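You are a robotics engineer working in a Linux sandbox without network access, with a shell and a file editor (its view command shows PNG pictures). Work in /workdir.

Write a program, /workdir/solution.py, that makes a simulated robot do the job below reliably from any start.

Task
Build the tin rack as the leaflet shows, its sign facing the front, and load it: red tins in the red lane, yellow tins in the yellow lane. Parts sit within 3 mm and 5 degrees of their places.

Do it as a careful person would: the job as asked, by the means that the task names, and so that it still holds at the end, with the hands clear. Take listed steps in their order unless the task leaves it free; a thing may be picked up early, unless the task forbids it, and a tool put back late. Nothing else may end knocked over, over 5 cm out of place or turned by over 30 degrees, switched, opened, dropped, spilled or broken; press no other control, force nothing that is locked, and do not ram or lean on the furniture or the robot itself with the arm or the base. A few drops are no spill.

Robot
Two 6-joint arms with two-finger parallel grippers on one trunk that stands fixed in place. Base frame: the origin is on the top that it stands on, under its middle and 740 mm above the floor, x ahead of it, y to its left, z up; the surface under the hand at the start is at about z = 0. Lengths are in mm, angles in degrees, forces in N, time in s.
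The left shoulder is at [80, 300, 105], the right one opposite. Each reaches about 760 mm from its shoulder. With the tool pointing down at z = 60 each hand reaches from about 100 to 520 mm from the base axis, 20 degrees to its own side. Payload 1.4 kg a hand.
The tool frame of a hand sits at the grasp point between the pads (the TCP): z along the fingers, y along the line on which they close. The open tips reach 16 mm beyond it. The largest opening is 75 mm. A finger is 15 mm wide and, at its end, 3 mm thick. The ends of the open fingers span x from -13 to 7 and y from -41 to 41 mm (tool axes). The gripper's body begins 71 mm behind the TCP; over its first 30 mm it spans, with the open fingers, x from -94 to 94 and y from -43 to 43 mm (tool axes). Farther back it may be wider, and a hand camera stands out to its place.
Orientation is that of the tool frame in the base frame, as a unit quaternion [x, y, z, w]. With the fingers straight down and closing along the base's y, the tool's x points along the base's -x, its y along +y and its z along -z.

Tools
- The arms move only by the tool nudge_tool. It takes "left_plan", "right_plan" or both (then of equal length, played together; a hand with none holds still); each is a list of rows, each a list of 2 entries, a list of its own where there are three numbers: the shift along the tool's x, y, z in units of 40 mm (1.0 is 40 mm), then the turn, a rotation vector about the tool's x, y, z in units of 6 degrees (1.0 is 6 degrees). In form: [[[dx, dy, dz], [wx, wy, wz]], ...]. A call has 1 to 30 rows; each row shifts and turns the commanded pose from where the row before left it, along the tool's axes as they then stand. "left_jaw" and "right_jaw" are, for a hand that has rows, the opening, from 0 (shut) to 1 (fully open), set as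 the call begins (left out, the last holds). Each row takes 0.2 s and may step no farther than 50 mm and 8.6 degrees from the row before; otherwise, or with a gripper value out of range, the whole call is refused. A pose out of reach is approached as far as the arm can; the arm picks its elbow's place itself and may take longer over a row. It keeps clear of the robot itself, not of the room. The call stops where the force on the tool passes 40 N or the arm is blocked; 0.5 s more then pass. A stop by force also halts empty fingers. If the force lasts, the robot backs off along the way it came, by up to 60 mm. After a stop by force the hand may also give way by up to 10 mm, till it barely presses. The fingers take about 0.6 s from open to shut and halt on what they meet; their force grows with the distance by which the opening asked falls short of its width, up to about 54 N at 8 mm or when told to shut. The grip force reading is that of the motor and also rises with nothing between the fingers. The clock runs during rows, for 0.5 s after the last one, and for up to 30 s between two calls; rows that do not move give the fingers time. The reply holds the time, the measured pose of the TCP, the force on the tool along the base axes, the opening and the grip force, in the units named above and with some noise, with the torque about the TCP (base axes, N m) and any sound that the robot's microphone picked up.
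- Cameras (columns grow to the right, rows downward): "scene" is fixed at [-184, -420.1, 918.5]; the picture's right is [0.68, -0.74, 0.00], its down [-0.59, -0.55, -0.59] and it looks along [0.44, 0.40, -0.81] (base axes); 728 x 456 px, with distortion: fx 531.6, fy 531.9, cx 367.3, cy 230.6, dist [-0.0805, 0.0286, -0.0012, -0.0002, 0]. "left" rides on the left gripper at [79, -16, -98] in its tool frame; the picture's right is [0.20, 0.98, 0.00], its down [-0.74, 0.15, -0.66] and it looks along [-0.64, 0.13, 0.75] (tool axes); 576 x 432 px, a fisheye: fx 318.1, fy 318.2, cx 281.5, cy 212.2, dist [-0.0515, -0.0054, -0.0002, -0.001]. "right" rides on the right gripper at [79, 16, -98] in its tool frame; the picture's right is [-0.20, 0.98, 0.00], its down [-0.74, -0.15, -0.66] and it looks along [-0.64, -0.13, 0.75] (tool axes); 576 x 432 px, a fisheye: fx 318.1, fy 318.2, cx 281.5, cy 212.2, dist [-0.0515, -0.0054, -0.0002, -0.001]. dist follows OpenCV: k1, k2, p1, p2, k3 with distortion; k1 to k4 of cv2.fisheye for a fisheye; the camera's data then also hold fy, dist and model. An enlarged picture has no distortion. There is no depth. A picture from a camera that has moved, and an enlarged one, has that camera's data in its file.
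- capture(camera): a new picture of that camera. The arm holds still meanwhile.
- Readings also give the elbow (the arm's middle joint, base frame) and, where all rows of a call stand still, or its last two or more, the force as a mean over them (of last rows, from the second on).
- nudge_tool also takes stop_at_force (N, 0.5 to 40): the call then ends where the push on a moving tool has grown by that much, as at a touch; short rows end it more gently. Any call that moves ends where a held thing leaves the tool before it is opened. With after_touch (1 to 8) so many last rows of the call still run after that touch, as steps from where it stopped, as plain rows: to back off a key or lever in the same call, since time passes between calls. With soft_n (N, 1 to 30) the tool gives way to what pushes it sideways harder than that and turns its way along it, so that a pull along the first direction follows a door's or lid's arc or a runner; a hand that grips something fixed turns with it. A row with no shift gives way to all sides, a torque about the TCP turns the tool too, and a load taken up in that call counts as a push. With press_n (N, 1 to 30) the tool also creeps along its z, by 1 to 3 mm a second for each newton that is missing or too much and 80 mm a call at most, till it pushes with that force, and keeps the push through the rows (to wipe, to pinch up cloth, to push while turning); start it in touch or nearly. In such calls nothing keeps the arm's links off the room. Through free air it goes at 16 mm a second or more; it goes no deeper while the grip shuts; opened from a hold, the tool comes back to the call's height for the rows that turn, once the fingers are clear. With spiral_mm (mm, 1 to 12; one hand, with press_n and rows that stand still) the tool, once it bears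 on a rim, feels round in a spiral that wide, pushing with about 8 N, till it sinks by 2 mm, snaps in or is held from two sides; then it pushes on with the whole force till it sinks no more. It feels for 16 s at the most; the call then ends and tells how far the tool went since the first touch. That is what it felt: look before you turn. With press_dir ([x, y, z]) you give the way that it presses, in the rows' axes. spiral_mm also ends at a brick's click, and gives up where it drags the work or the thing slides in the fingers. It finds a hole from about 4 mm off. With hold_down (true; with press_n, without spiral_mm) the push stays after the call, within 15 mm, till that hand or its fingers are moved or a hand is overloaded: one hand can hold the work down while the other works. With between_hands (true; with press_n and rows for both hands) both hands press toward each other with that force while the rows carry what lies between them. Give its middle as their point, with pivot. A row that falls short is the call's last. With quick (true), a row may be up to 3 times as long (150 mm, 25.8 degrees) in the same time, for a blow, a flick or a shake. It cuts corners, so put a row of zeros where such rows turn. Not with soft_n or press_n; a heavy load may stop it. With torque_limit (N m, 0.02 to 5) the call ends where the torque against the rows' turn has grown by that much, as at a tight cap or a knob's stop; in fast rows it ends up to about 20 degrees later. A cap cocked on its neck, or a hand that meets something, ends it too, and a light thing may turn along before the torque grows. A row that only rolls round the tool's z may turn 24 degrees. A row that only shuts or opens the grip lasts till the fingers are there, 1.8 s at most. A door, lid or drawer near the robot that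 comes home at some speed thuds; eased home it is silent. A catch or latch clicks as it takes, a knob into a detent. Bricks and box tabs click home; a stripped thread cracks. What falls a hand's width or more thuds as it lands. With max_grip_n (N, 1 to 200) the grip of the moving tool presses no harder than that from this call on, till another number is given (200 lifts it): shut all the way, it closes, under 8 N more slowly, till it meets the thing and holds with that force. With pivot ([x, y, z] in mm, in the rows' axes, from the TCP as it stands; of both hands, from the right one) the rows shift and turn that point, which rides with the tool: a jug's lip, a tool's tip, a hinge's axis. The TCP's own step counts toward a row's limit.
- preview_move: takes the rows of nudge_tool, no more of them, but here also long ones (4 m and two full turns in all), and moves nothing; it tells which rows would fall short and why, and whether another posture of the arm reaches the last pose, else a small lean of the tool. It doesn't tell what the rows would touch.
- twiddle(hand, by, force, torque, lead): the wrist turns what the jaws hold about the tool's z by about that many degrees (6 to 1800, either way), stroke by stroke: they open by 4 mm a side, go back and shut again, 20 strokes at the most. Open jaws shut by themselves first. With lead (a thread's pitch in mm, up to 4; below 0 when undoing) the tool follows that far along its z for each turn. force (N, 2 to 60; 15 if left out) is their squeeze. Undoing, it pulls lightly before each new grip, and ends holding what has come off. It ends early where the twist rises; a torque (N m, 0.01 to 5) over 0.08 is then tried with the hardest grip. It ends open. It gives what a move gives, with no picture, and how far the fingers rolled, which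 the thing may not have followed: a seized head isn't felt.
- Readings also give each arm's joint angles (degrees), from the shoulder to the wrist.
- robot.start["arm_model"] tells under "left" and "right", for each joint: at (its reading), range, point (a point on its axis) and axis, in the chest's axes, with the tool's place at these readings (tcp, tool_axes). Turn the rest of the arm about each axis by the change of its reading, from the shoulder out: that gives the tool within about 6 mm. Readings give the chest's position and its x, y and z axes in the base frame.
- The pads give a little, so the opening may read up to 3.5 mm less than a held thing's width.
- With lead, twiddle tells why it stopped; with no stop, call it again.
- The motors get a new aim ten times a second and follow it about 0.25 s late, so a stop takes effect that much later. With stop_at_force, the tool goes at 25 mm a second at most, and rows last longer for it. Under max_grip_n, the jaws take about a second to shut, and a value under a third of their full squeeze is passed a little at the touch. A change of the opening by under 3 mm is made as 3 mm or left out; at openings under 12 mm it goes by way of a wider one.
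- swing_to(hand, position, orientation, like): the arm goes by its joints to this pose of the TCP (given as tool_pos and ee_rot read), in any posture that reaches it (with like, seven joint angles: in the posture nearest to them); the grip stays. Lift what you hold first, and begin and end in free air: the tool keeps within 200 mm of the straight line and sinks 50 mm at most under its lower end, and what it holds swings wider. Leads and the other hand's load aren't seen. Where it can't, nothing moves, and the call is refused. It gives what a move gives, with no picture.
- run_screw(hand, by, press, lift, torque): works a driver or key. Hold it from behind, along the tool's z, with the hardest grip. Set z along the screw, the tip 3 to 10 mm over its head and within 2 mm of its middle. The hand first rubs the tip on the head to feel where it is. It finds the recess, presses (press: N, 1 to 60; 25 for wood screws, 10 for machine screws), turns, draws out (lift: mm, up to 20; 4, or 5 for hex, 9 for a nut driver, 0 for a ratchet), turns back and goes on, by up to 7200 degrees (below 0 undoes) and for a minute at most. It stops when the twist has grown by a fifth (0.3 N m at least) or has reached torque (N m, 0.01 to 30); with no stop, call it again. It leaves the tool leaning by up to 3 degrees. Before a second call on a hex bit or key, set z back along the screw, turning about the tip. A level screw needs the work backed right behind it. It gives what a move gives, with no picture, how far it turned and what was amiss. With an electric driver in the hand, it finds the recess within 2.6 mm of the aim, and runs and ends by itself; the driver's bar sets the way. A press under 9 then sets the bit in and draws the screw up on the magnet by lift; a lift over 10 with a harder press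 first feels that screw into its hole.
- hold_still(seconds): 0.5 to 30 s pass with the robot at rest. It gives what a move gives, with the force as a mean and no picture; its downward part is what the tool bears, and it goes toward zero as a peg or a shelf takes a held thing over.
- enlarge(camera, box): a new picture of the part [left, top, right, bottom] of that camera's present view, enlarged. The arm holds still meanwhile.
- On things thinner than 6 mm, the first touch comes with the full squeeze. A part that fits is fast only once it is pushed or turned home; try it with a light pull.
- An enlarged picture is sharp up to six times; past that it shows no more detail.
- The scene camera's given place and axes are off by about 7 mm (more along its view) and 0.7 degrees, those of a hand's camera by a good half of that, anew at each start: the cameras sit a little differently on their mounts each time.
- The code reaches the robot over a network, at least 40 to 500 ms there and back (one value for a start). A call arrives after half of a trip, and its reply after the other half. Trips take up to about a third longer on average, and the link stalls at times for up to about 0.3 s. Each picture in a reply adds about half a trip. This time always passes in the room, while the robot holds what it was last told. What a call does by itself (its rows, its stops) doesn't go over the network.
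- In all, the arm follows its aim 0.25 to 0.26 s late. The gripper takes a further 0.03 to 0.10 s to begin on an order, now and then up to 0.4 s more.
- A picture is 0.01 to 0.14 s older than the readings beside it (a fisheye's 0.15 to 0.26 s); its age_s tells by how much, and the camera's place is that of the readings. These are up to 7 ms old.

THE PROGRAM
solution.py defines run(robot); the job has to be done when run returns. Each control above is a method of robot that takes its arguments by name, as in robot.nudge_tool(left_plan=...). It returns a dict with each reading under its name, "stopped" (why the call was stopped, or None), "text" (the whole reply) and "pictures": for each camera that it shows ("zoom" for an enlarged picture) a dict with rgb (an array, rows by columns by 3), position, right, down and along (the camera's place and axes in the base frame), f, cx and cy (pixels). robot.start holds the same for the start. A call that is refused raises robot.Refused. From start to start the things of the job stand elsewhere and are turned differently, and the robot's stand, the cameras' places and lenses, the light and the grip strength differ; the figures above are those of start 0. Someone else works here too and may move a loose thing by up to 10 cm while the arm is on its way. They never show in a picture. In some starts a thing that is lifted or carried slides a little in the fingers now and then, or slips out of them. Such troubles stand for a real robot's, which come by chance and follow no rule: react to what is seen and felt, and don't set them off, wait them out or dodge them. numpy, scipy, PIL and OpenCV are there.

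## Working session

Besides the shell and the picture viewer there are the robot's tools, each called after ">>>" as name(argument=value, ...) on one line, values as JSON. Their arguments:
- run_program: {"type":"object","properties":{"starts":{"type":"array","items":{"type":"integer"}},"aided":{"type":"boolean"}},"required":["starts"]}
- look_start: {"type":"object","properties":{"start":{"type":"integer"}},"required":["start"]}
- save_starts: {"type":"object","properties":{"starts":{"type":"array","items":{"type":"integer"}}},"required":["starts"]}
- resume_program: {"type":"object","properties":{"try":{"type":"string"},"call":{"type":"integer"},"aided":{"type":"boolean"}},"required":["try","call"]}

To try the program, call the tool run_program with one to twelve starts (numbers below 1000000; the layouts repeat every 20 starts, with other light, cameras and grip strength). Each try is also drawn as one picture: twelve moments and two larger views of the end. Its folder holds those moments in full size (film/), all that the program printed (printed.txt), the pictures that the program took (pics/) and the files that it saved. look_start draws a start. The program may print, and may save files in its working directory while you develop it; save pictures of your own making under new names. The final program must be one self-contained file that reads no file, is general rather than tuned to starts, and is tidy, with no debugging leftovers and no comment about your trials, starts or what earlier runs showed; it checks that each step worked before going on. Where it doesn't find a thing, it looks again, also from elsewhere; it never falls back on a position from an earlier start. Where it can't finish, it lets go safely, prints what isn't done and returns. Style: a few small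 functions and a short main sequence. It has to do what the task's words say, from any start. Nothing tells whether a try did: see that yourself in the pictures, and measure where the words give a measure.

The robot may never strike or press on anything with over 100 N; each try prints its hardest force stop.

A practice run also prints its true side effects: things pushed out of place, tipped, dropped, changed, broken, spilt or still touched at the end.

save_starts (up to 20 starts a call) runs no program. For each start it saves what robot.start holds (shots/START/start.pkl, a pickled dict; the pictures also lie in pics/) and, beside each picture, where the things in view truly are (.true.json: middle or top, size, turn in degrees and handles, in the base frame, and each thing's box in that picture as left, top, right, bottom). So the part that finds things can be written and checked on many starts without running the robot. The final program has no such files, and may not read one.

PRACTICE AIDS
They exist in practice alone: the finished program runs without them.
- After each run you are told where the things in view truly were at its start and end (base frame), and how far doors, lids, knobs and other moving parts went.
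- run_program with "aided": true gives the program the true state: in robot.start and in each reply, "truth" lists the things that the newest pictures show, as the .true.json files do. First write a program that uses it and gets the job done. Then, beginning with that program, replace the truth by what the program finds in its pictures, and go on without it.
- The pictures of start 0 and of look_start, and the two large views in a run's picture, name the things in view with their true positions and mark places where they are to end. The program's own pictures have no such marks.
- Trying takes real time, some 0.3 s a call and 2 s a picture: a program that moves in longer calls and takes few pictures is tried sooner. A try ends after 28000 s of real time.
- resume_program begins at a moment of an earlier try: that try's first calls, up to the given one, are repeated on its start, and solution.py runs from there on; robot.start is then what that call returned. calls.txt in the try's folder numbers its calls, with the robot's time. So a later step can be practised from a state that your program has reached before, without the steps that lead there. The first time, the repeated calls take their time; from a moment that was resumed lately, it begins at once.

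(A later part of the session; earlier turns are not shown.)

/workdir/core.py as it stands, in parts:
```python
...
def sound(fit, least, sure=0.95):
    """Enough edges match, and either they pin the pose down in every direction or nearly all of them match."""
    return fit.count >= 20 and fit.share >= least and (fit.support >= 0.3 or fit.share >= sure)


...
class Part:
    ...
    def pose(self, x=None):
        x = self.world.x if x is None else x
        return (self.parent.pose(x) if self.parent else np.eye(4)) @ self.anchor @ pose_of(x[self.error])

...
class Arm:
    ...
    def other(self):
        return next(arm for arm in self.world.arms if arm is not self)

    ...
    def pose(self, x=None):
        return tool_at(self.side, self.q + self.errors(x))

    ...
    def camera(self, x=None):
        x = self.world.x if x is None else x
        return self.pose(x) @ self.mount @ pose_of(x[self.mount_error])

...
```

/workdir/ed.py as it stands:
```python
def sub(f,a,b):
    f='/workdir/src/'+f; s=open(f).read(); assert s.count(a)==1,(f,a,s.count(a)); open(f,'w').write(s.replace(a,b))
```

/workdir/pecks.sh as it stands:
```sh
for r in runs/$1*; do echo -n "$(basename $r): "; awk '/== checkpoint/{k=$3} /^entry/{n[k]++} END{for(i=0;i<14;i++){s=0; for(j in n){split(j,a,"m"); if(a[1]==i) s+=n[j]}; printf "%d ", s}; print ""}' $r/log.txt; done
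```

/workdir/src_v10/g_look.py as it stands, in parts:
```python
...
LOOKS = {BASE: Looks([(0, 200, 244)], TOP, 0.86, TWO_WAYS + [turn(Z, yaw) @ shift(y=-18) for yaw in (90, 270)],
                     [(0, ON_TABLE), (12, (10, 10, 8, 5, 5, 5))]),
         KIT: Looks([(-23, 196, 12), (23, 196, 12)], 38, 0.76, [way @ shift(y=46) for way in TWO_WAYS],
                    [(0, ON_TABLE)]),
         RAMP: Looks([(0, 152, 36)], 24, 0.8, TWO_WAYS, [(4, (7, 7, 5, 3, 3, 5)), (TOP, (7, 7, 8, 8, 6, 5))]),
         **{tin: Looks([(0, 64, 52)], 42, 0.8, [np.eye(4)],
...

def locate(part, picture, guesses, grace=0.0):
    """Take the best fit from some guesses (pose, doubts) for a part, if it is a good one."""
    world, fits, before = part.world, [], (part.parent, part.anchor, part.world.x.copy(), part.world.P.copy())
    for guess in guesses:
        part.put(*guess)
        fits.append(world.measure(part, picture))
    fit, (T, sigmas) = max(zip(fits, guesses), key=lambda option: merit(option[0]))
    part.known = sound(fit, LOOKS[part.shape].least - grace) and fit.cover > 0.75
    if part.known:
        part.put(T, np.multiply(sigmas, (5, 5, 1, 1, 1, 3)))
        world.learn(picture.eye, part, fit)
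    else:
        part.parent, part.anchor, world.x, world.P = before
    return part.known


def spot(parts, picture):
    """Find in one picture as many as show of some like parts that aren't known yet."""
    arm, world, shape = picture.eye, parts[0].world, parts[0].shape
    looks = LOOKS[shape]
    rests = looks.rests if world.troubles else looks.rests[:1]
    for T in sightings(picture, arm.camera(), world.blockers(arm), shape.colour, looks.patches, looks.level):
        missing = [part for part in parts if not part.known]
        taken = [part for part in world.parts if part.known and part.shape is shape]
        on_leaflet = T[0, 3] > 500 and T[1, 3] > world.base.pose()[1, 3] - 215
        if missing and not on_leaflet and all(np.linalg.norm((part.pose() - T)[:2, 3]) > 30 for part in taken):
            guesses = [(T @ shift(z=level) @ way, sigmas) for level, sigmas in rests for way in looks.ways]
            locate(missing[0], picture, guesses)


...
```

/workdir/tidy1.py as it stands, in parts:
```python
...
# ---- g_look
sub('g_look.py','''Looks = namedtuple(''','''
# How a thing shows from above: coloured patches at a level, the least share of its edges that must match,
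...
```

```bash
cd /workdir; cat src/e_arm.py; cat src/f_plan.py
```

```text
# ---------------------------------------------------------------- moving an arm

PLAY = np.array([0.2, 0.25, 0.25, 0.2, 0.15, 0.2])
GIVE = np.array([0, 0.66, 0.72, 4.2, 4.2, 0])
RUN_UP = np.array([0.8, -0.8, 0.8, 0.8, -1.3, 1.2])


class Mishap(Exception):
    """A step did not go as planned."""


class Arm:
    """An arm with its gripper and camera. Poses are true ones: the joints' errors are allowed for."""
    known = True

    def __init__(self, world, side):
        self.world, self.side, self.q = world, side, None
        self.offset = world.unknowns([1.5, 1.5, 1.5, 1.5, 1.5, 3.5])
        self.play = world.unknowns(PLAY)
        self.mount_error = world.unknowns([2.5, 2.5, 4.5, 0.3, 0.3, 0.3])
        self.note(world.robot.start)
        self.park = self.aim = self.sent = self.q
        self.sag, self.way = np.zeros((2, 6))
        self.lens = Picture(world.robot.start["pictures"][side], self)
        self.mount = inv(tool_at(side, self.q)) @ self.lens.pose

    @property
    def other(self):
        return next(arm for arm in self.world.arms if arm is not self)

    @property
    def load(self):
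        return next((part for part in self.world.parts if part.parent is self), None)

    def load_points(self):
        """Points on what the hand holds, in the tool's frame."""
        return apply(inv(self.pose()) @ self.load.pose(), self.load.shape.rim) if self.load else np.zeros((0, 3))

    def note(self, reply):
        T = shift(*reply[self.side + "_tool_pos"])
        T[:3, :3] = Rot.from_quat(reply[self.side + "_ee_rot"]).as_matrix()
        self.moved_to(T)
        self.opening, self.upthrust = reply[self.side + "_finger_gap"], reply[self.side + "_wrist_force"][2]
        self.shape = hand_shape(round(self.opening * 2) / 2)

    def moved_to(self, reading):
        q = joints_for(self.side, reading)[0]
        if self.q is not None:
            travel = np.maximum(abs(q - self.q) - 0.1, 0)
            keep = np.exp(-travel / 15)
            self.world.forget(self.play, keep, np.hypot(PLAY * np.sqrt(1 - keep ** 2), 0.5 * np.minimum(travel, PLAY)))
        self.q = q

    def chain(self):
        return np.r_[self.offset, self.play]

    def errors(self, x=None):
        x = self.world.x if x is None else x
        return x[self.offset] + x[self.play]

    def pose(self, x=None):
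        return tool_at(self.side, self.q + self.errors(x))

    def pose_at(self, q):
        return tool_at(self.side, q + self.errors())

    def limbs(self):
        return limbs(self.side, self.q + self.errors())

    def camera(self, x=None):
        x = self.world.x if x is None else x
        return self.pose(x) @ self.mount @ pose_of(x[self.mount_error])

    def joints(self, T):
        """The readings at which the tool truly has the pose T."""
        return joints_for(self.side, T)[0] - self.errors()

    def nearest(self, T):
        """The same; but where the wrist can't bend that far the tool leans out, and out of reach it comes nearer."""
        for _ in range(60):
            q = self.joints(T)
            at, outward = shift(*T[:3, 3]), turn(Z, q[0])
            if q[2] < LIMITS[2, 0] + 2:
                T = shift(*-(0.3 + 0.25 * (LIMITS[2, 0] + 2 - q[2])) * outward[:3, 0]) @ T
            elif q[3] > LIMITS[3, 1] - 2.9:
                T = at @ turn(outward[:3, 1], 0.4 * (LIMITS[3, 1] - 3 - q[3])) @ inv(at) @ T
            else:
                break
        return within_limits(q, 2)

    def rows(self, path):
        """The rows that take the command through a list of joint readings."""
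        poses = [tool_at(self.side, q) for q in [self.sent] + path]
        steps = [vector_of(inv(a) @ b) for a, b in zip(poses, poses[1:])]
        return [[(v[:3] / 40).tolist(), (v[3:] / 6).tolist()] for v in steps]

    def allowance(self, q):
        """What the command needs beyond the readings q, for the joints' sag and for the weight of the base."""
        if not self.load or self.load.shape is not BASE:
            return self.sag
        return self.sag + GIVE * [(tool_at(self.side, q + step) - tool_at(self.side, q))[2, 3] for step in np.eye(6)]

    def follow(self, route, opening=None, touching=False):
        """Move by the joints through a list of readings, with the joints' sag and friction made up for."""
        jaw, commands = {} if opening is None else {self.side + "_jaw": opening / 75}, []
        for q in route:
            self.way, self.aim = np.where(abs(q - self.aim) > 0.03, np.sign(q - self.aim), self.way), q
            commands.append(within_limits(q + self.allowance(q) + friction_at(q) * self.way, 1))
        path = self.stations(commands)
        for i in range(0, len(path), 30):
            reply = self.world.robot.nudge_tool(**{self.side + "_plan": self.rows(path[i:i + 30])}, **jaw)
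            for arm in self.world.arms:
                arm.note(reply)
            self.sent = path[i:i + 30][-1]
            if reply["stopped"] or abs(self.q + self.allowance(self.q) - self.sent).max() > 6:
                log("SYNC", reply["stopped"], self.sent, self.sag, self.q)
                self.aim, self.sent, self.sag = self.q, self.q, np.zeros(6)
                raise Mishap(reply["stopped"] or "the arm fell short of its aim")
        if not touching:
            self.sag = np.clip(self.sag + 0.7 * (self.aim - self.q), -4, 4)

    def stations(self, route):
        path = [self.sent]
        for q in route:
            path += stations(self.side, path[-1], q)
        return path[1:]

    def swing(self, route, **options):
        """The same, with a pause at the end to settle."""
        self.follow(route + route[-1:], **options)

    def line(self, T, step=15.0, **options):
        """Move the tool straight to the pose T."""
        here = self.pose_at(self.aim)
        n = int(np.linalg.norm(T[:3, 3] - here[:3, 3]) / step) + 1
        self.swing([self.nearest(blend(here, T, (i + 1) / n)) for i in range(n)], **options)

    def above(self, q):
        """How far the tool is above where it would be at the readings q."""
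        return (tool_at(self.side, self.q) - tool_at(self.side, q))[2, 3]

    def apart(self, a, b):
        """How far the load's places lie apart at two joint readings; height counts less."""
        off = apply(tool_at(self.side, a), self.load_points()) - apply(tool_at(self.side, b), self.load_points())
        return np.linalg.norm(off * (1, 1, 0.35), axis=1).max()

    def hover(self, goal):
        """Come down on the readings goal, each joint always from the same side, till the load is in place."""
        away = self.nearest(shift(z=10) @ self.pose_at(goal)) - goal
        away = np.where(abs(away) > abs(RUN_UP), away, np.where(abs(away) > 0.2, np.copysign(RUN_UP, away), RUN_UP))
        for within in (0.6, 0.8, 1.0, 1.2):
            self.swing([goal + away, goal + away, goal + away / 2, goal])
            log("hover", round(self.apart(self.q, goal), 2), self.q - goal)
            if self.apart(self.q, goal) < within:
                return

    def jaw(self, opening):
        """Open or shut the fingers with the arm at ease where it is."""
        self.aim, self.way = self.q, np.zeros(6)
        self.follow([self.q] * 3, opening, touching=True)

    def snap(self, points=None):
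        """A picture; given points, one enlarged round them."""
        robot = self.world.robot
        if points is None:
            picture = Picture(robot.capture(camera=self.side)["pictures"][self.side], self)
        else:
            size = np.array(self.lens.image.shape[1::-1])
            uv = np.clip(self.lens.project(apply(inv(self.camera()), points)), 0, size)
            half = np.clip(np.ptp(uv, axis=0).max() / 2 + 10, 45, 170)
            middle = np.clip((uv.min(0) + uv.max(0)) / 2, half, size - half)
            box = np.r_[middle - half, middle + half].tolist()
            picture = Picture(robot.enlarge(camera=self.side, box=box)["pictures"]["zoom"], self)
        self.moved_to(picture.pose @ inv(self.mount))
        return picture


def friction_at(q):
    """How many degrees the joints trail their command. For the shoulder that grows with the arm's reach."""
    reach = np.linalg.norm((links("left", q)[4][:3, 3] - SHOULDER["left"])[:2])
    return np.array([0.19, reach / 600, 0.46, 0.32, 0.32, 0.31])


def stations(side, a, b):
    """Joint readings from a (left out) to b, no more than 36 mm and 7.2 degrees apart at the tool."""
    n = 1
    while True:
        path = [a + (b - a) * i / n for i in range(n + 1)]
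        poses = [tool_at(side, q) for q in path]
        moves = np.array([vector_of(inv(p) @ q) for p, q in zip(poses, poses[1:])])
        worst = max(np.linalg.norm(moves[:, :3], axis=1).max() / 36, np.linalg.norm(moves[:, 3:], axis=1).max() / 7.2)
        if worst <= 1:
            return path[1:]
        n = int(n * worst) + 1


# ---------------------------------------------------------------- keeping clear

VIEW_ABOVE_AXIS = 19.0


class Obstacles:
    """All that an arm has to keep clear of, as convex solids in the robot's frame."""

    def __init__(self, arm, ignore=(), floor=0.0, more=()):
        world = arm.world
        solids = world.surroundings + list(more)
        if arm.other not in ignore:
            solids += arm.other.limbs() + [hull(apply(arm.other.pose(), arm.other.shape.rim))]
        for part in world.parts:
            if part.known and part.parent is not arm and part not in ignore:
                to_part = inv(part.pose())
                solids += [planes @ to_part for planes in part.shape.solids]
        self.arm, self.planes, self.floor = arm, np.vstack(solids), floor
        self.starts = np.cumsum([0] + [len(planes) for planes in solids[:-1]])
        self.points = np.vstack([arm.shape.rim, arm.load_points()])

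    def gap(self, T, points=None):
        """The least distance to an obstacle with the tool at T; below 0 inside one."""
        points = apply(T, self.points if points is None else points)
        outside = np.maximum.reduceat(self.planes[:, :3] @ points.T + self.planes[:, 3:], self.starts)
        return min(outside.min(), points[:, 2].min() - self.floor)

    def gap_at(self, q):
        return self.gap(self.arm.pose_at(q))


def limbs(side, q):
    """Convex solids round an arm's links and its camera."""
    cube, frames = corners(*[(-38, 38)] * 3), links(side, q)
    joints = [T[:3, 3] for T in frames[1:5]] + [apply(frames[-1], (-HAND[0], 0, -140))]
    solids = [np.vstack([a + cube, b + cube]) for a, b in zip(joints, joints[1:])] + [apply(frames[-1], CAMERA_BOX)]
    return [hull(points) for points in solids]


def standing_things(leaflet=None):
    """The camera mast, the arms' feet and the leaflet, given by the middle of its foot.

    Till that is known, a slab covers all the parts too.
    """
    x, y, wide = (440, 60, 330) if leaflet is None else (*leaflet, 240)
    foot = np.vstack([corners((20, 134), (250, 362), (0, 115)), corners((20, 110), (250, 362), [160])])
    stand = np.vstack([corners((x + back, 750), (y - wide, y + wide), [z]) for back, z in ((0, 0), (160, 280))])
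    solids = [corners((-200, 35), (-60, 60), (0, 900)), foot, foot * (1, -1, 1), stand]
    if leaflet is None:
        solids.append(corners((100, 700), (-600, 800), (0, 95)))
    return [hull(points) for points in solids]


def waypoint(arm, goal, size, rng):
    """Joint readings drawn at random above the direct way to the readings goal."""
    q = arm.q + (goal - arm.q) * np.clip(rng.uniform(-0.4, 1.4), 0, 1)
    if rng.random() < 0.5:
        return arm.nearest(shift(*size * rng.normal([0, 0, 100], 45)) @ arm.pose_at(q))
    return within_limits(q + size * rng.normal([0, -35, 20, 0, 0, 0], [6, 12, 22, 18, 8, 5]), 4)


def routes(arm, goal, clear):
    """Clear ways to the readings goal, the shortest first."""
    rng, nodes = np.random.default_rng(1), [arm.q, goal]

    @lru_cache(None)
    def passable(i, j):
        way = np.linspace(nodes[i], nodes[j], int(abs(nodes[j] - nodes[i]).max() / 2.5) + 2)
        return all(map(clear, rng.permutation(way)))

    if passable(0, 1):
        yield [goal]
    nodes += filter(clear, [waypoint(arm, goal, size, rng) for size in np.linspace(0.15, 1, 120)])
    lengths = cdist(nodes, nodes) + 10
    lengths[0, 1] = 0
    while True:
        before, way = dijkstra(lengths, indices=0, return_predecessors=True)[1], [1]
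        while way[0] > 0:
            way.insert(0, before[way[0]])
        if way[0] < 0:
            return
        legs = sorted(zip(way, way[1:]), key=min)
        blocked = next((leg for leg in legs if not passable(*leg)), None)
        if not blocked:
            yield [nodes[i] for i in way[1:]]
        lengths[blocked or (slice(None), way[1])] = 0


def in_reach(arm, route):
    path = arm.stations(route)
    preview = arm.world.robot.preview_move(**{arm.side + "_plan": arm.rows(path[::-(len(path) // 30 + 1)][::-1])})
    if "fall short" in preview["text"]: log("PREVIEW", preview["text"])
    return "fall short" not in preview["text"]


def travel(arm, goal, margin=25.0, **options):
    """Go by the joints to the readings goal, keeping clear by the margin except near both ends."""
    obstacles = Obstacles(arm)
    ends = [(tool_at(arm.side, q)[:3, 3], max(obstacles.gap_at(q), -3) - 2) for q in (arm.q, goal)]

    def clear(q, share):
        at = tool_at(arm.side, q)[:3, 3]
        near_ends = [gap + share * 0.15 * np.linalg.norm(at - end) for end, gap in ends]
        return obstacles.gap_at(q) >= min(share * margin, *near_ends)

    for share in (1, 0.6, 0.3):
        for route in islice(routes(arm, goal, partial(clear, share=share)), 4):
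            if in_reach(arm, route):
                return arm.swing(route, **options)
    raise Mishap("there is no clear way")


def vantages(arm, point, distance, bearing, steep, spread=20.0, margin=30.0, aside=0.0):
    """Costs and joint readings, best first, that bring the point into the free upper half of the picture."""
    rng, obstacles, options = np.random.default_rng(0), Obstacles(arm), []
    for _ in range(2000):
        slant, reach = rng.uniform(5, 65), distance * rng.uniform(0.7, 1.2)
        sight = shift(*point) @ turn(Z, bearing + rng.uniform(-spread, spread)) @ turn(Y, 180 - slant)
        lens = sight @ turn(Z, rng.uniform(0, 180)) @ shift(z=-reach)
        T = lens @ turn(Y, rng.uniform(-aside, aside)) @ turn(X, -VIEW_ABOVE_AXIS) @ inv(arm.mount)
        q = arm.joints(T)
        if room_of(q) > 6 and np.linalg.norm(T[:2, 3] - SHOULDER[arm.side][:2]) > 190:
            cost = abs(slant - steep) / 30 + 3 * abs(reach / distance - 1)
            options.append((cost + np.linalg.norm(q - arm.q) / 200 + abs(q[4]) / 100, T, q))
    options.sort(key=first)
    return ((cost, q) for cost, T, q in options if obstacles.gap(T) > margin)
```

```bash
cd /workdir; D=$(ls -d runs/053_start154* | tail -1); grep -n "ramp" $D/log.txt | head -60 | sed 's/  */ /g' | cut -c1-170; cat devrun.py | head -80
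```

```text
32: o011 r ramp 0.50/0.01/141 d [ 0.99 -11.66 1.06 -0.16 0.64 9.84] s [7.44 7.3 5.23 3.02 3.03 5.02] 0.8s
33: o011 r ramp 0.56/0.02/140 d [ 3.95 11.92 0.72 -1.37 0.38 8.5 ] s [7.44 7.3 5.23 3.02 3.03 5.02] 0.8s
34: o011 r ramp 0.31/0.06/204 d [-9.63 1.76 -3. 0.49 0.19 -2.96] s [7.16 7.77 5.19 3.03 3.02 5.02] 1.0s
35: o011 r ramp 0.32/0.09/209 d [ 1.66 -5.94 2.24 -1.44 3.04 0.54] s [7.16 7.77 5.19 3.03 3.02 5.02] 1.0s
42: o012 r ramp 1.00/1.00/130 d [ 5.1 0.76 8.02 0.94 -0.12 4.67] s [7.36 7.43 5.08 3.01 3.03 5.02] 0.1s
43: o012 r ramp 0.78/0.48/125 d [-8.65 -5.39 -0.25 -2.7 3.18 8.01] s [7.36 7.43 5.08 3.01 3.03 5.02] 0.7s
44: o012 r ramp 0.50/0.14/207 d [-5.57 -3.52 3.9 -0.08 0.15 0.32] s [7.6 8.4 5.67 3.01 3.03 5.02] 0.9s
45: o012 r ramp 0.72/0.39/202 d [ -7.45 -19.83 0.67 4.48 3.09 2.55] s [7.6 8.4 5.67 3.01 3.03 5.02] 0.9s
46: o012 r ramp 0.98/0.87/131 d [ 0.91 -9.69 -0.04 0.59 -1.32 -5. ] s [7.23 8.28 5.71 3.02 3.03 5.02] 0.1s
47: o012 r ramp 0.81/0.65/121 d [-8.07 14.81 -3.96 -0.12 8.12 -9.81] s [7.23 8.28 5.71 3.02 3.03 5.02] 0.8s
48: o012 r ramp 0.38/0.21/202 d [-13.59 -18.36 -2.94 0.45 -0.31 0.58] s [7.75 8.81 6.1 3.01 3.03 5.02] 0.9s
49: o012 r ramp 0.48/0.16/205 d [ 0.59 9.09 2.83 -1.38 -3.48 1.18] s [7.75 8.81 6.1 3.01 3.03 5.02] 1.0s
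50: o012 r ramp 0.42/0.13/193 d [-0.06 -0.49 -2.17 -0.56 -8.19 17.99] s [7.29 8.27 5.33 3.02 3.02 5.02] 0.9s
51: o012 r ramp 0.21/0.13/189 d [ 0.82 -14.39 6.56 0.67 -0.49 3.99] s [7.29 8.27 5.33 3.02 3.02 5.02] 0.8s
52: o012 r ramp 0.44/0.16/197 d [ -4.96 -20.11 2.57 -3.01 1.96 -5.79] s [7.84 7.71 5.34 3.01 3.03 5.02] 0.9s
53: o012 r ramp 0.45/0.17/207 d [-1.95 12.68 10.42 -0.84 1.95 -2.56] s [7.84 7.71 5.34 3.01 3.03 5.02] 0.9s
56: o013 r ramp 0.97/0.91/209 d [ 0.15 -1.68 2.12 1.37 0.33 -1.59] s [7.41 8.34 5.53 3.02 3.02 5.03] 0.1s
57: o013 r ramp 0.84/0.68/203 d [-0.42 4.78 -3.6 1.46 10.28 -2.15] s [7.41 8.34 5.53 3.02 3.02 5.03] 0.9s
58: o013 r ramp 0.31/0.17/148 d [ 1.62 3.68 -1.85 0.08 1.57 4.45] s [8.48 7.46 5.62 3.02 3.02 5.03] 0.8s
59: o013 r ramp 0.45/0.16/172 d [-2.15 -5.62 -0.81 1.67 0.36 2.69] s [8.48 7.46 5.62 3.02 3.02 5.03] 0.8s
61: o014 r ramp 0.57/0.32/123 d [-5.24 8.25 -4.84 -1.34 1.36 0.12] s [8.11 8.07 5.75 3.03 3.02 5.03] 0.8s
62: o014 r ramp 0.55/0.36/94 d [ 3.85 -9.12 -5.53 1.33 3.72 -7.32] s [8.11 8.07 5.75 3.03 3.02 5.03] 0.7s
63: o014 r ramp 0.43/0.27/125 d [-13.58 -5.76 -6.22 -0.59 -0.34 -7.99] s [8.75 7.5 5.9 3.01 3.04 5.03] 0.8s
64: o014 r ramp 0.37/0.09/207 d [-14.1 0.68 10.85 0.02 -3.93 4.74] s [8.75 7.5 5.9 3.01 3.04 5.03] 0.9s
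66: o015 r ramp 0.51/0.02/73 d [ 0.85 -22.82 -0.51 1.03 -0.06 -0.84] s [7.49 7.68 5.88 3.03 3.03 5.03] 0.6s
67: o015 r ramp 0.72/0.14/116 d [ 2.71 46.79 8.63 -1.69 0.38 4.1 ] s [7.49 7.68 5.88 3.03 3.03 5.03] 0.7s
69: o016 r ramp 0.51/0.41/116 d [ 8.09 -1.25 9.39 0.12 1.88 -5.24] s [7.94 8.92 8.22 3.01 3.06 5.03] 0.8s
70: o016 r ramp 0.79/0.30/154 d [ -6.46 -2.02 -8.82 -0.21 -10.23 -1.42] s [7.94 8.92 8.22 3.01 3.06 5.03] 0.9s
71: o016 r ramp 1.00/1.00/76 d [-1.23 3.34 4.62 0.72 2.28 0.5 ] s [7.96 7.36 5.71 3.01 3.06 5.03] 0.2s
72: o016 r ramp 1.00/1.00/74 d [-0.25 -4.57 -6.01 -3.7 1.3 0.28] s [7.96 7.36 5.71 3.01 3.06 5.03] 0.6s
73: o016 r ramp 0.97/0.87/207 d [-10.64 -30.2 -0.95 1.5 -0.43 -1.14] s [7.65 8.36 7.23 3.02 3.05 5.03] 0.1s
74: o016 r ramp 0.73/0.58/162 d [-3.69 26.89 3.52 -2.68 10.24 -3.47] s [7.65 8.36 7.23 3.02 3.05 5.03] 0.8s
83:ramp [ 608.51 -346.47 5.89 -0.02 1.92 153.38]
84:ramp [ 604.93 -349.07 2.82 0.45 1.75 153.54]
94: o017 r ramp 1.00/1.00/72 d [ 2.64 1.1 -3.26 -0.06 -0.43 0.41] s [5.49 5.4 5.93 2.02 3.06 3.05] 0.1s
95: o017 r ramp 0.92/0.73/73 d [ 1.05 -2.22 -2.47 0.02 0.28 0.22] s [5.22 5.38 6.13 2.03 3.06 3.04] 0.1s
96:MISHAP the ramp is not where it was
99: o018 r ramp 0.98/0.93/136 d [ 1.69 -0.49 -0.98 -0.07 -0.19 0.01] s [3.6 4.22 5.09 0.85 0.7 0.51] 0.1s
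102: o019 r ramp 1.00/1.00/69 d [ 0.97 1.56 -2.93 0.05 0.38 -0.21] s [5.13 5.36 5.32 2.02 3.04 3.04] 0.1s
103: o019 r ramp 0.91/0.76/74 d [-0.42 -2.2 -2.54 -0.15 -0.09 0.11] s [4.98 5.34 5.43 2.02 3.04 3.04] 0.1s
104:MISHAP the ramp is not where it was
107: o020 r ramp 0.99/0.92/135 d [ 0.78 0. -2.09 -0.01 -0.05 0.17] s [3.14 3.34 4.25 0.7 0.62 0.42] 0.1s
110: o021 r ramp 1.00/1.00/75 d [ 1.1 0.58 -2.22 0.1 0.16 -0.03] s [5.04 5.33 5.53 2.02 3.04 3.04] 0.1s
111: o021 r ramp 0.91/0.75/78 d [ 0.44 0.14 -2.92 0.21 0.26 0.43] s [4.93 5.31 5.6 2.02 3.04 3.04] 0.3s
112:MISHAP the ramp is not where it was
115: o022 r ramp 0.97/0.93/129 d [ 0.65 0.2 0.06 -0.02 -0.02 0.07] s [2.87 3.09 4.25 0.64 0.58 0.39] 0.1s
118: o023 r ramp 1.00/1.00/97 d [ 1.38 0.6 -2.51 0.1 -0.14 0.18] s [5.01 5.32 5.38 2.02 3.04 3.04] 0.1s
119: o023 r ramp 0.88/0.40/133 d [ 2.53 -2.82 -0.48 -0.64 -0.05 -0.07] s [4.91 5.3 5.45 2.02 3.04 3.04] 0.6s
120:MISHAP the ramp is not where it was
123: o024 r ramp 0.98/0.95/129 d [ 0.21 0.06 -0.26 -0.01 -0.02 0.04] s [2.8 3. 4.03 0.59 0.55 0.38] 0.1s
126: o025 r ramp 1.00/1.00/50 d [ 0.23 1.56 -1.88 0.03 -0. 0.04] s [5.01 5.32 5.43 2.02 3.04 3.04] 0.1s
127: o025 r ramp 0.94/0.53/81 d [ 0.08 -0.23 -3.08 0.24 0.53 0.59] s [4.89 5.3 5.51 2.02 3.04 3.04] 0.6s
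128:MISHAP the ramp is not where it was
131: o026 r ramp 0.98/0.93/129 d [ 0.36 0.17 -0.14 0. -0.01 0.02] s [2.83 2.98 4.14 0.57 0.56 0.38] 0.1s
134: o027 r ramp 0.99/0.91/87 d [ 1.42 0.5 -2.71 0.09 -0.24 0.34] s [5. 5.31 5.43 2.02 3.04 3.04] 0.1s
135: o027 r ramp 0.91/0.70/78 d [-1.38 -0.74 -2.82 0.07 -0.07 -0.07] s [4.89 5.3 5.51 2.02 3.04 3.04] 0.1s
136:MISHAP the ramp is not where it was
139: o028 r ramp 0.96/0.93/136 d [ 0.31 -0.24 -0.61 -0. -0.04 0.04] s [2.79 2.94 4.08 0.54 0.54 0.37] 0.1s
142: o029 r ramp 1.00/1.00/60 d [ 1.64 0.57 -2.28 -0.12 0.01 0.05] s [5. 5.31 5.5 2.02 3.04 3.04] 0.1s
143: o029 r ramp 0.88/0.41/146 d [-3.06 -2.41 -1.25 -0.58 -0.44 -0.48] s [4.89 5.3 5.58 2.02 3.04 3.04] 0.6s
# ---- development helpers (never in the final file)
import pickle, time
np.set_printoptions(precision=2,suppress=True,linewidth=170)
LOG=open('log.txt','w')
def log(*a): print(*a,file=LOG,flush=True)
def truth_pose(t):
    n=t['name']; c=np.array(t['centre'],float); yaw=t['yaw']; z0=t['foot_top_z'][0]
    if n=='tin rack base': return BASE, shift(c[0],c[1],z0)@turn(Z,yaw)
    if n=='lane wall': return WALL, shift(c[0],c[1],z0)@turn(Z,yaw+90)
    if n=='cross bar': return BAR, shift(c[0],c[1],z0)@turn(Z,yaw)
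    if n=='rack sign': return SIGN, shift(c[0],c[1],z0)@turn(Z,yaw)
    if n=='lane ramp': return RAMP, shift(c[0],c[1],c[2]-16)@turn(Z,yaw+90)
    if n=='tomato paste tin': return TINS['red'], shift(*c)@turn(Z,yaw)
    if n=='chilli paste tin': return TINS['yellow'], shift(*c)@turn(Z,yaw)
    return None,None
_n=[0,None,None,0]
_measure=World.measure
_init=Picture.__init__
def _pinit(self,data,eye):
    _init(self,data,eye); self.data=data
Picture.__init__=_pinit
def _m(self,thing,picture):
    eye=picture.eye; guess,cov=self.expect(eye,thing); bl=self.blockers(eye,thing)
    t0=time.process_time()
    f=_measure(self,thing,picture)
    if _n[1] is not picture:
        _n[0]+=1; _n[1]=picture; _n[3]=0
        im=cv2.resize(picture.data['rgb'][...,::-1],None,fx=1.5,fy=1.5,interpolation=cv2.INTER_CUBIC)
        _n[2]=(255*(im/255.)**0.7).astype(np.uint8)
    e=seen_edges(picture,thing.shape,f.pose,bl)
    for u,v in picture.project(apply(f.pose,e[:,:3])):
        cv2.circle(_n[2],(int((u+0.5)*24-8),int((v+0.5)*24-8)),9,(0,255,0) if f.share>=0.6 else (0,0,255),-1,cv2.LINE_AA,4)
    cv2.imwrite(f'o{_n[0]:03d}.jpg',_n[2],[1,88])
    pickle.dump(dict(pic=picture.data,name=thing.shape.name,guess=guess,cov=cov,blockers=bl,pose=f.pose,opening=eye.opening),open(f'm{_n[0]:03d}_{_n[3]}.pkl','wb')); _n[3]+=1
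    log(f'  o{_n[0]:03d} {eye.side[0]} {thing.shape.name:10s} {f.share:.2f}/{f.support:.2f}/{f.count} d',vector_of(inv(guess)@f.pose),'s',np.sqrt(np.diag(cov)),f'{time.process_time()-t0:.1f}s')
    return f
World.measure=_m
class Spy:
    def __init__(s,robot): s.r=robot; s.n=0; s.spent={}; s.t0=time.time(); s.start=robot.start; s.Refused=robot.Refused
    def __getattr__(s,name):
        f=getattr(s.r,name)
        def call(**k):
            t0=time.time(); r=f(**k); s.n+=1; s.spent[name]=s.spent.get(name,0)+time.time()-t0
            if 'time' in r and name not in('capture','enlarge'): s.last=r
            if 'truth' in r: s.truth=r['truth']
            if name not in('capture','enlarge','preview_move'):
                side='left' if 'left_plan' in k else 'right'
                o={a:(np.round(b,1).tolist() if not isinstance(b,str) else b) for a,b in k.items() if 'plan' not in a}
                extra=' '.join(l for l in r['text'].split('\n') if l.split(':')[0] not in s.start and 'mean force' not in l and 'joints allow' not in l)
                log(f"#{s.n} {r['time']:.0f}s {side[0]} {len(k.get(side+'_plan',[]))} {o or ''} p",np.array(r[side+'_tool_pos']).round(1),'f',np.array(r.get(side+'_mean force',r[side+'_wrist_force'])).round(),'q',np.array(r[side+'_joint angles'])[[0,1,3,4,5,6]].round().astype(int),'g',r[side+'_finger_gap'],r['stopped'] or '',extra[:300])
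            return r
        return call

# ---- checkpoints
import copyreg, os, glob, io
def _shape_named(n,o): return hand_shape(o) if n=='hand' else globals()[n]if n in globals() else TINS[n]
class _P(pickle.Pickler):
    def persistent_id(s,o):
        if isinstance(o,Spy): return ('robot',0)
        if isinstance(o,Shape):
            for n,v in list(globals().items())+list(TINS.items()):
                if v is o: return (n,0)
            return ('hand',75)
def checkpoint(tag,world,state):
    with open(f'ck_{tag}_{world.robot.n}.pkl','wb') as f: _P(f).dump((world,state))
    log('== checkpoint',tag,'call',world.robot.n,'real',round(time.time()-world.robot.t0),{k[:4]:round(v) for k,v in world.robot.spent.items()})
def restore(path,robot):
    class U(pickle.Unpickler):
        def persistent_load(s,k): return robot if k[0]=='robot' else _shape_named(*k)
        def find_class(s,m,n): return globals()[n] if n in('World','Arm','Part','Picture','Step','Seat') else super().find_class(m,n)
    world,state=U(open(path,'rb')).load()
    for a in world.arms: a.shape=hand_shape(round(a.opening*2)/2)
    return world,state
import sys as _sys, types as _types
_mod=_types.ModuleType('devsol'); _sys.modules['devsol']=_mod
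for _c in (World,Arm,Part,Picture): _c.__module__='devsol'; setattr(_mod,_c.__name__,_c)
_st={}
def trouble(step,mishap):
    _st['n']+=1; _st['all']+=1; print('  step',_st['k'],'call',_st['world'].robot.n,mishap)
    checkpoint(f"{_st['k']}m{_st['n']}",_st['world'],(_st['found'],_st['k']))
```

```bash
cd /workdir; cp -r src src_v11pre; python3 - <<'E'
from ed import sub
sub('g_look.py','''def locate(part, picture, guesses, grace=0.0):''','''def taken(part, T):
    """Whether a like part is known to lie at the pose T."""
    twins = [other for other in part.world.parts if other is not part and other.known and other.shape is part.shape]
    return any(np.linalg.norm((twin.pose() - T)[:2, 3]) < 30 for twin in twins)


def locate(part, picture, guesses, grace=0.0):''')
sub('g_look.py','''    part.known = sound(fit, LOOKS[part.shape].least - grace) and fit.cover > 0.75
''','''    good = sound(fit, LOOKS[part.shape].least - grace) and fit.cover > 0.75
    part.known = good and not taken(part, picture.eye.camera() @ fit.pose)
''')
sub('g_look.py','''        taken = [part for part in world.parts if part.known and part.shape is shape]
''','')
sub('g_look.py','''if missing and not on_leaflet and all(np.linalg.norm((part.pose() - T)[:2, 3]) > 30 for part in taken):''','''if missing and not on_leaflet and not taken(missing[0], T):''')
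E
bash pecks.sh 053; ./mis.sh 053_start152 1 25 12
```

```text
053_start149: 1 1 1 1 1 1 1 1 1 1 1 1 1 1 
053_start150: 1 1 1 1 1 2 2 1 1 1 1 1 1 1 
053_start152: 8 1 1 1 1 1 1 1 1 1 1 1 1 1 
053_start153: 1 1 1 1 1 1 1 1 1 1 1 1 1 1 
053_start154: 0 0 0 0 0 0 0 0 0 0 0 0 0 0 
053_start156: 1 1 1 1 1 1 1 2 1 1 1 1 1 1 
053_start157: 1 1 3 1 1 1 2 1 1 1 1 1 1 1 
053_start158: 1 1 1 1 1 1 1 1 1 1 1 1 1 1 
053_start159: 2 1 1 1 1 1 1 1 1 1 1 1 1 1 
053_start160: 1 1 1 1 1 1 1 1 1 1 1 1 1 1 
053_start163: 2 1 1 1 1 1 1 1 1 1 1 1 1 1 
053_start175: 1 1 1 1 1 2 1 2 1 1 1 1 1 1 
#221 291s r 6 p [301.2 177.7 67.3] f [ 0. 3. -1.] q [ 74 47 58 62 111 -113] g 33.3 right hand out of reach, approached as far as the arm can: row 1 (row 1: the arm would 
hover 23.15 [ 2.23 -3.03 4.85 -5.32 -2.95 3.79]
#222 292s r 6 p [301.2 177.7 67.3] f [ 1. 3. -1.] q [ 74 47 58 62 111 -113] g 33.3 right hand out of reach, approached as far as the arm can: row 1 (row 1: the arm would 
hover 23.15 [ 2.23 -3.03 4.85 -5.32 -2.95 3.79]
#223 293s r 6 p [301.1 177.7 67.3] f [ 2. 4. -0.] q [ 74 47 58 62 111 -113] g 33.3 right hand out of reach, approached as far as the arm can: row 1 (row 1: the arm would 
hover 23.21 [ 2.24 -3.03 4.86 -5.33 -2.95 3.78]
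#224 294s r 6 p [301.1 177.7 67.3] f [1. 3. 0.] q [ 74 47 58 62 111 -113] g 33.3 right hand out of reach, approached as far as the arm can: row 1 (row 1: the arm would me
hover 23.21 [ 2.24 -3.03 4.86 -5.33 -2.95 3.78]
 o139 l base 0.95/0.85/413 d [ 0.02 0.04 -0. -0.02 -0.01 0. ]
 o140 r base 0.99/0.92/375 d [-0. 0.01 -0.01 0.02 -0.01 0. ]
 o141 l ramp 0.94/0.59/150 d [-0.12 0.1 0.01 -0.01 -0.07 0.01]
 o142 r ramp 0.83/0.38/93 d [ 0.15 -0.01 -0.03 0. 0.08 -0. ]
change 22.94
#227 296s r 6 p [300.8 177.7 67.4] f [ 1. 4. -0.] q [ 74 47 59 62 111 -113] g 33.3 right hand out of reach, approached as far as the arm can: row 1 (row 1: the arm would 
hover 23.43 [ 2.28 -3.05 4.88 -5.31 -2.97 3.73]
#228 297s r 6 p [300.8 177.7 67.5] f [ 1. 3. -0.] q [ 74 47 59 62 111 -113] g 33.3 right hand out of reach, approached as far as the arm can: row 1 (row 1: the arm would 
hover 23.44 [ 2.28 -3.05 4.86 -5.29 -2.97 3.73]
#229 298s r 6 p [300.8 177.7 67.5] f [ 0. 4. -1.] q [ 74 47 59 62 111 -113] g 33.3 right hand out of reach, approached as far as the arm can: row 1 (row 1: the arm would 
hover 23.44 [ 2.28 -3.05 4.86 -5.29 -2.97 3.73]
#230 299s r 6 p [300.7 177.7 67.5] f [ 1. 4. -1.] q [ 74 47 59 62 111 -113] g 33.3 right hand out of reach, approached as far as the arm can: row 1 (row 1: the arm would 
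hover 23.49 [ 2.29 -3.06 4.87 -5.29 -2.97 3.72]
entry (3.0, -2.9) [-6.73 9.14 15.63 1.26 -3.84 5.34] lean 0.0
#231 301s r 5 p [301.6 179.9 63.6] f [ 0. 2. -0.] q [ 74 47 60 61 111 -113] g 33.3 
lag 17.8 17.8 1.0
felt [-5.92 11.55 16.64 1.93 -4.02 5.45] 22.6
MISHAP the ramp doesn't go in
== checkpoint 0m1 call 231 real 733 {'nudg': 359, 'prev': 42, 'capt': 129, 'enla': 67}
#232 302s r 5 p [277.5 193.4 119.4] f [1. 5. 0.] q [ 77 41 60 61 114 -117] g 33.3 
SYNC None [ 69.81 50.42 48.42 71.87 -16.92 109.16] [-4. 4. -4. 4. 4. -4.] [ 77.22 41.1 60.52 60.56 -23.86 117.49]
MISHAP the arm fell short of its aim
== checkpoint 0m2 call 232 real 735 {'nudg': 362, 'prev': 42, 'capt': 129, 'enla': 67}
home? True [-28.07 24.68 71.75 4.75 -8.84 12.44] 53.7 85.1
watch 1.6355325531038227e+50 [ 28.25 -10.55 103.35 77.69 -41.04 -89.14]
#234 305s l 5 {'left_jaw': 1.0} p [321.2 353.5 187.8] f [-2. -2. -1.] q [-28 -11 104 78 48 -90] g 74.9 
#236 307s r 4 p [308.9 167.3 82.7] f [-2. -5. -2.] q [ 72 51 47 74 108 -109] g 33.3 
 o143 l base 0.99/0.91/577 d [-2.32 0.45 -2.12 -0.03 0.33 0.38]
 o144 r base 0.98/0.75/412 d [ 1.39 1.43 0.32 0.09 -0.02 -0.51]
 o145 l ramp 0.87/0.77/154 d [-0.53 0.01 -0.15 -0.01 -0.01 0.01]
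```

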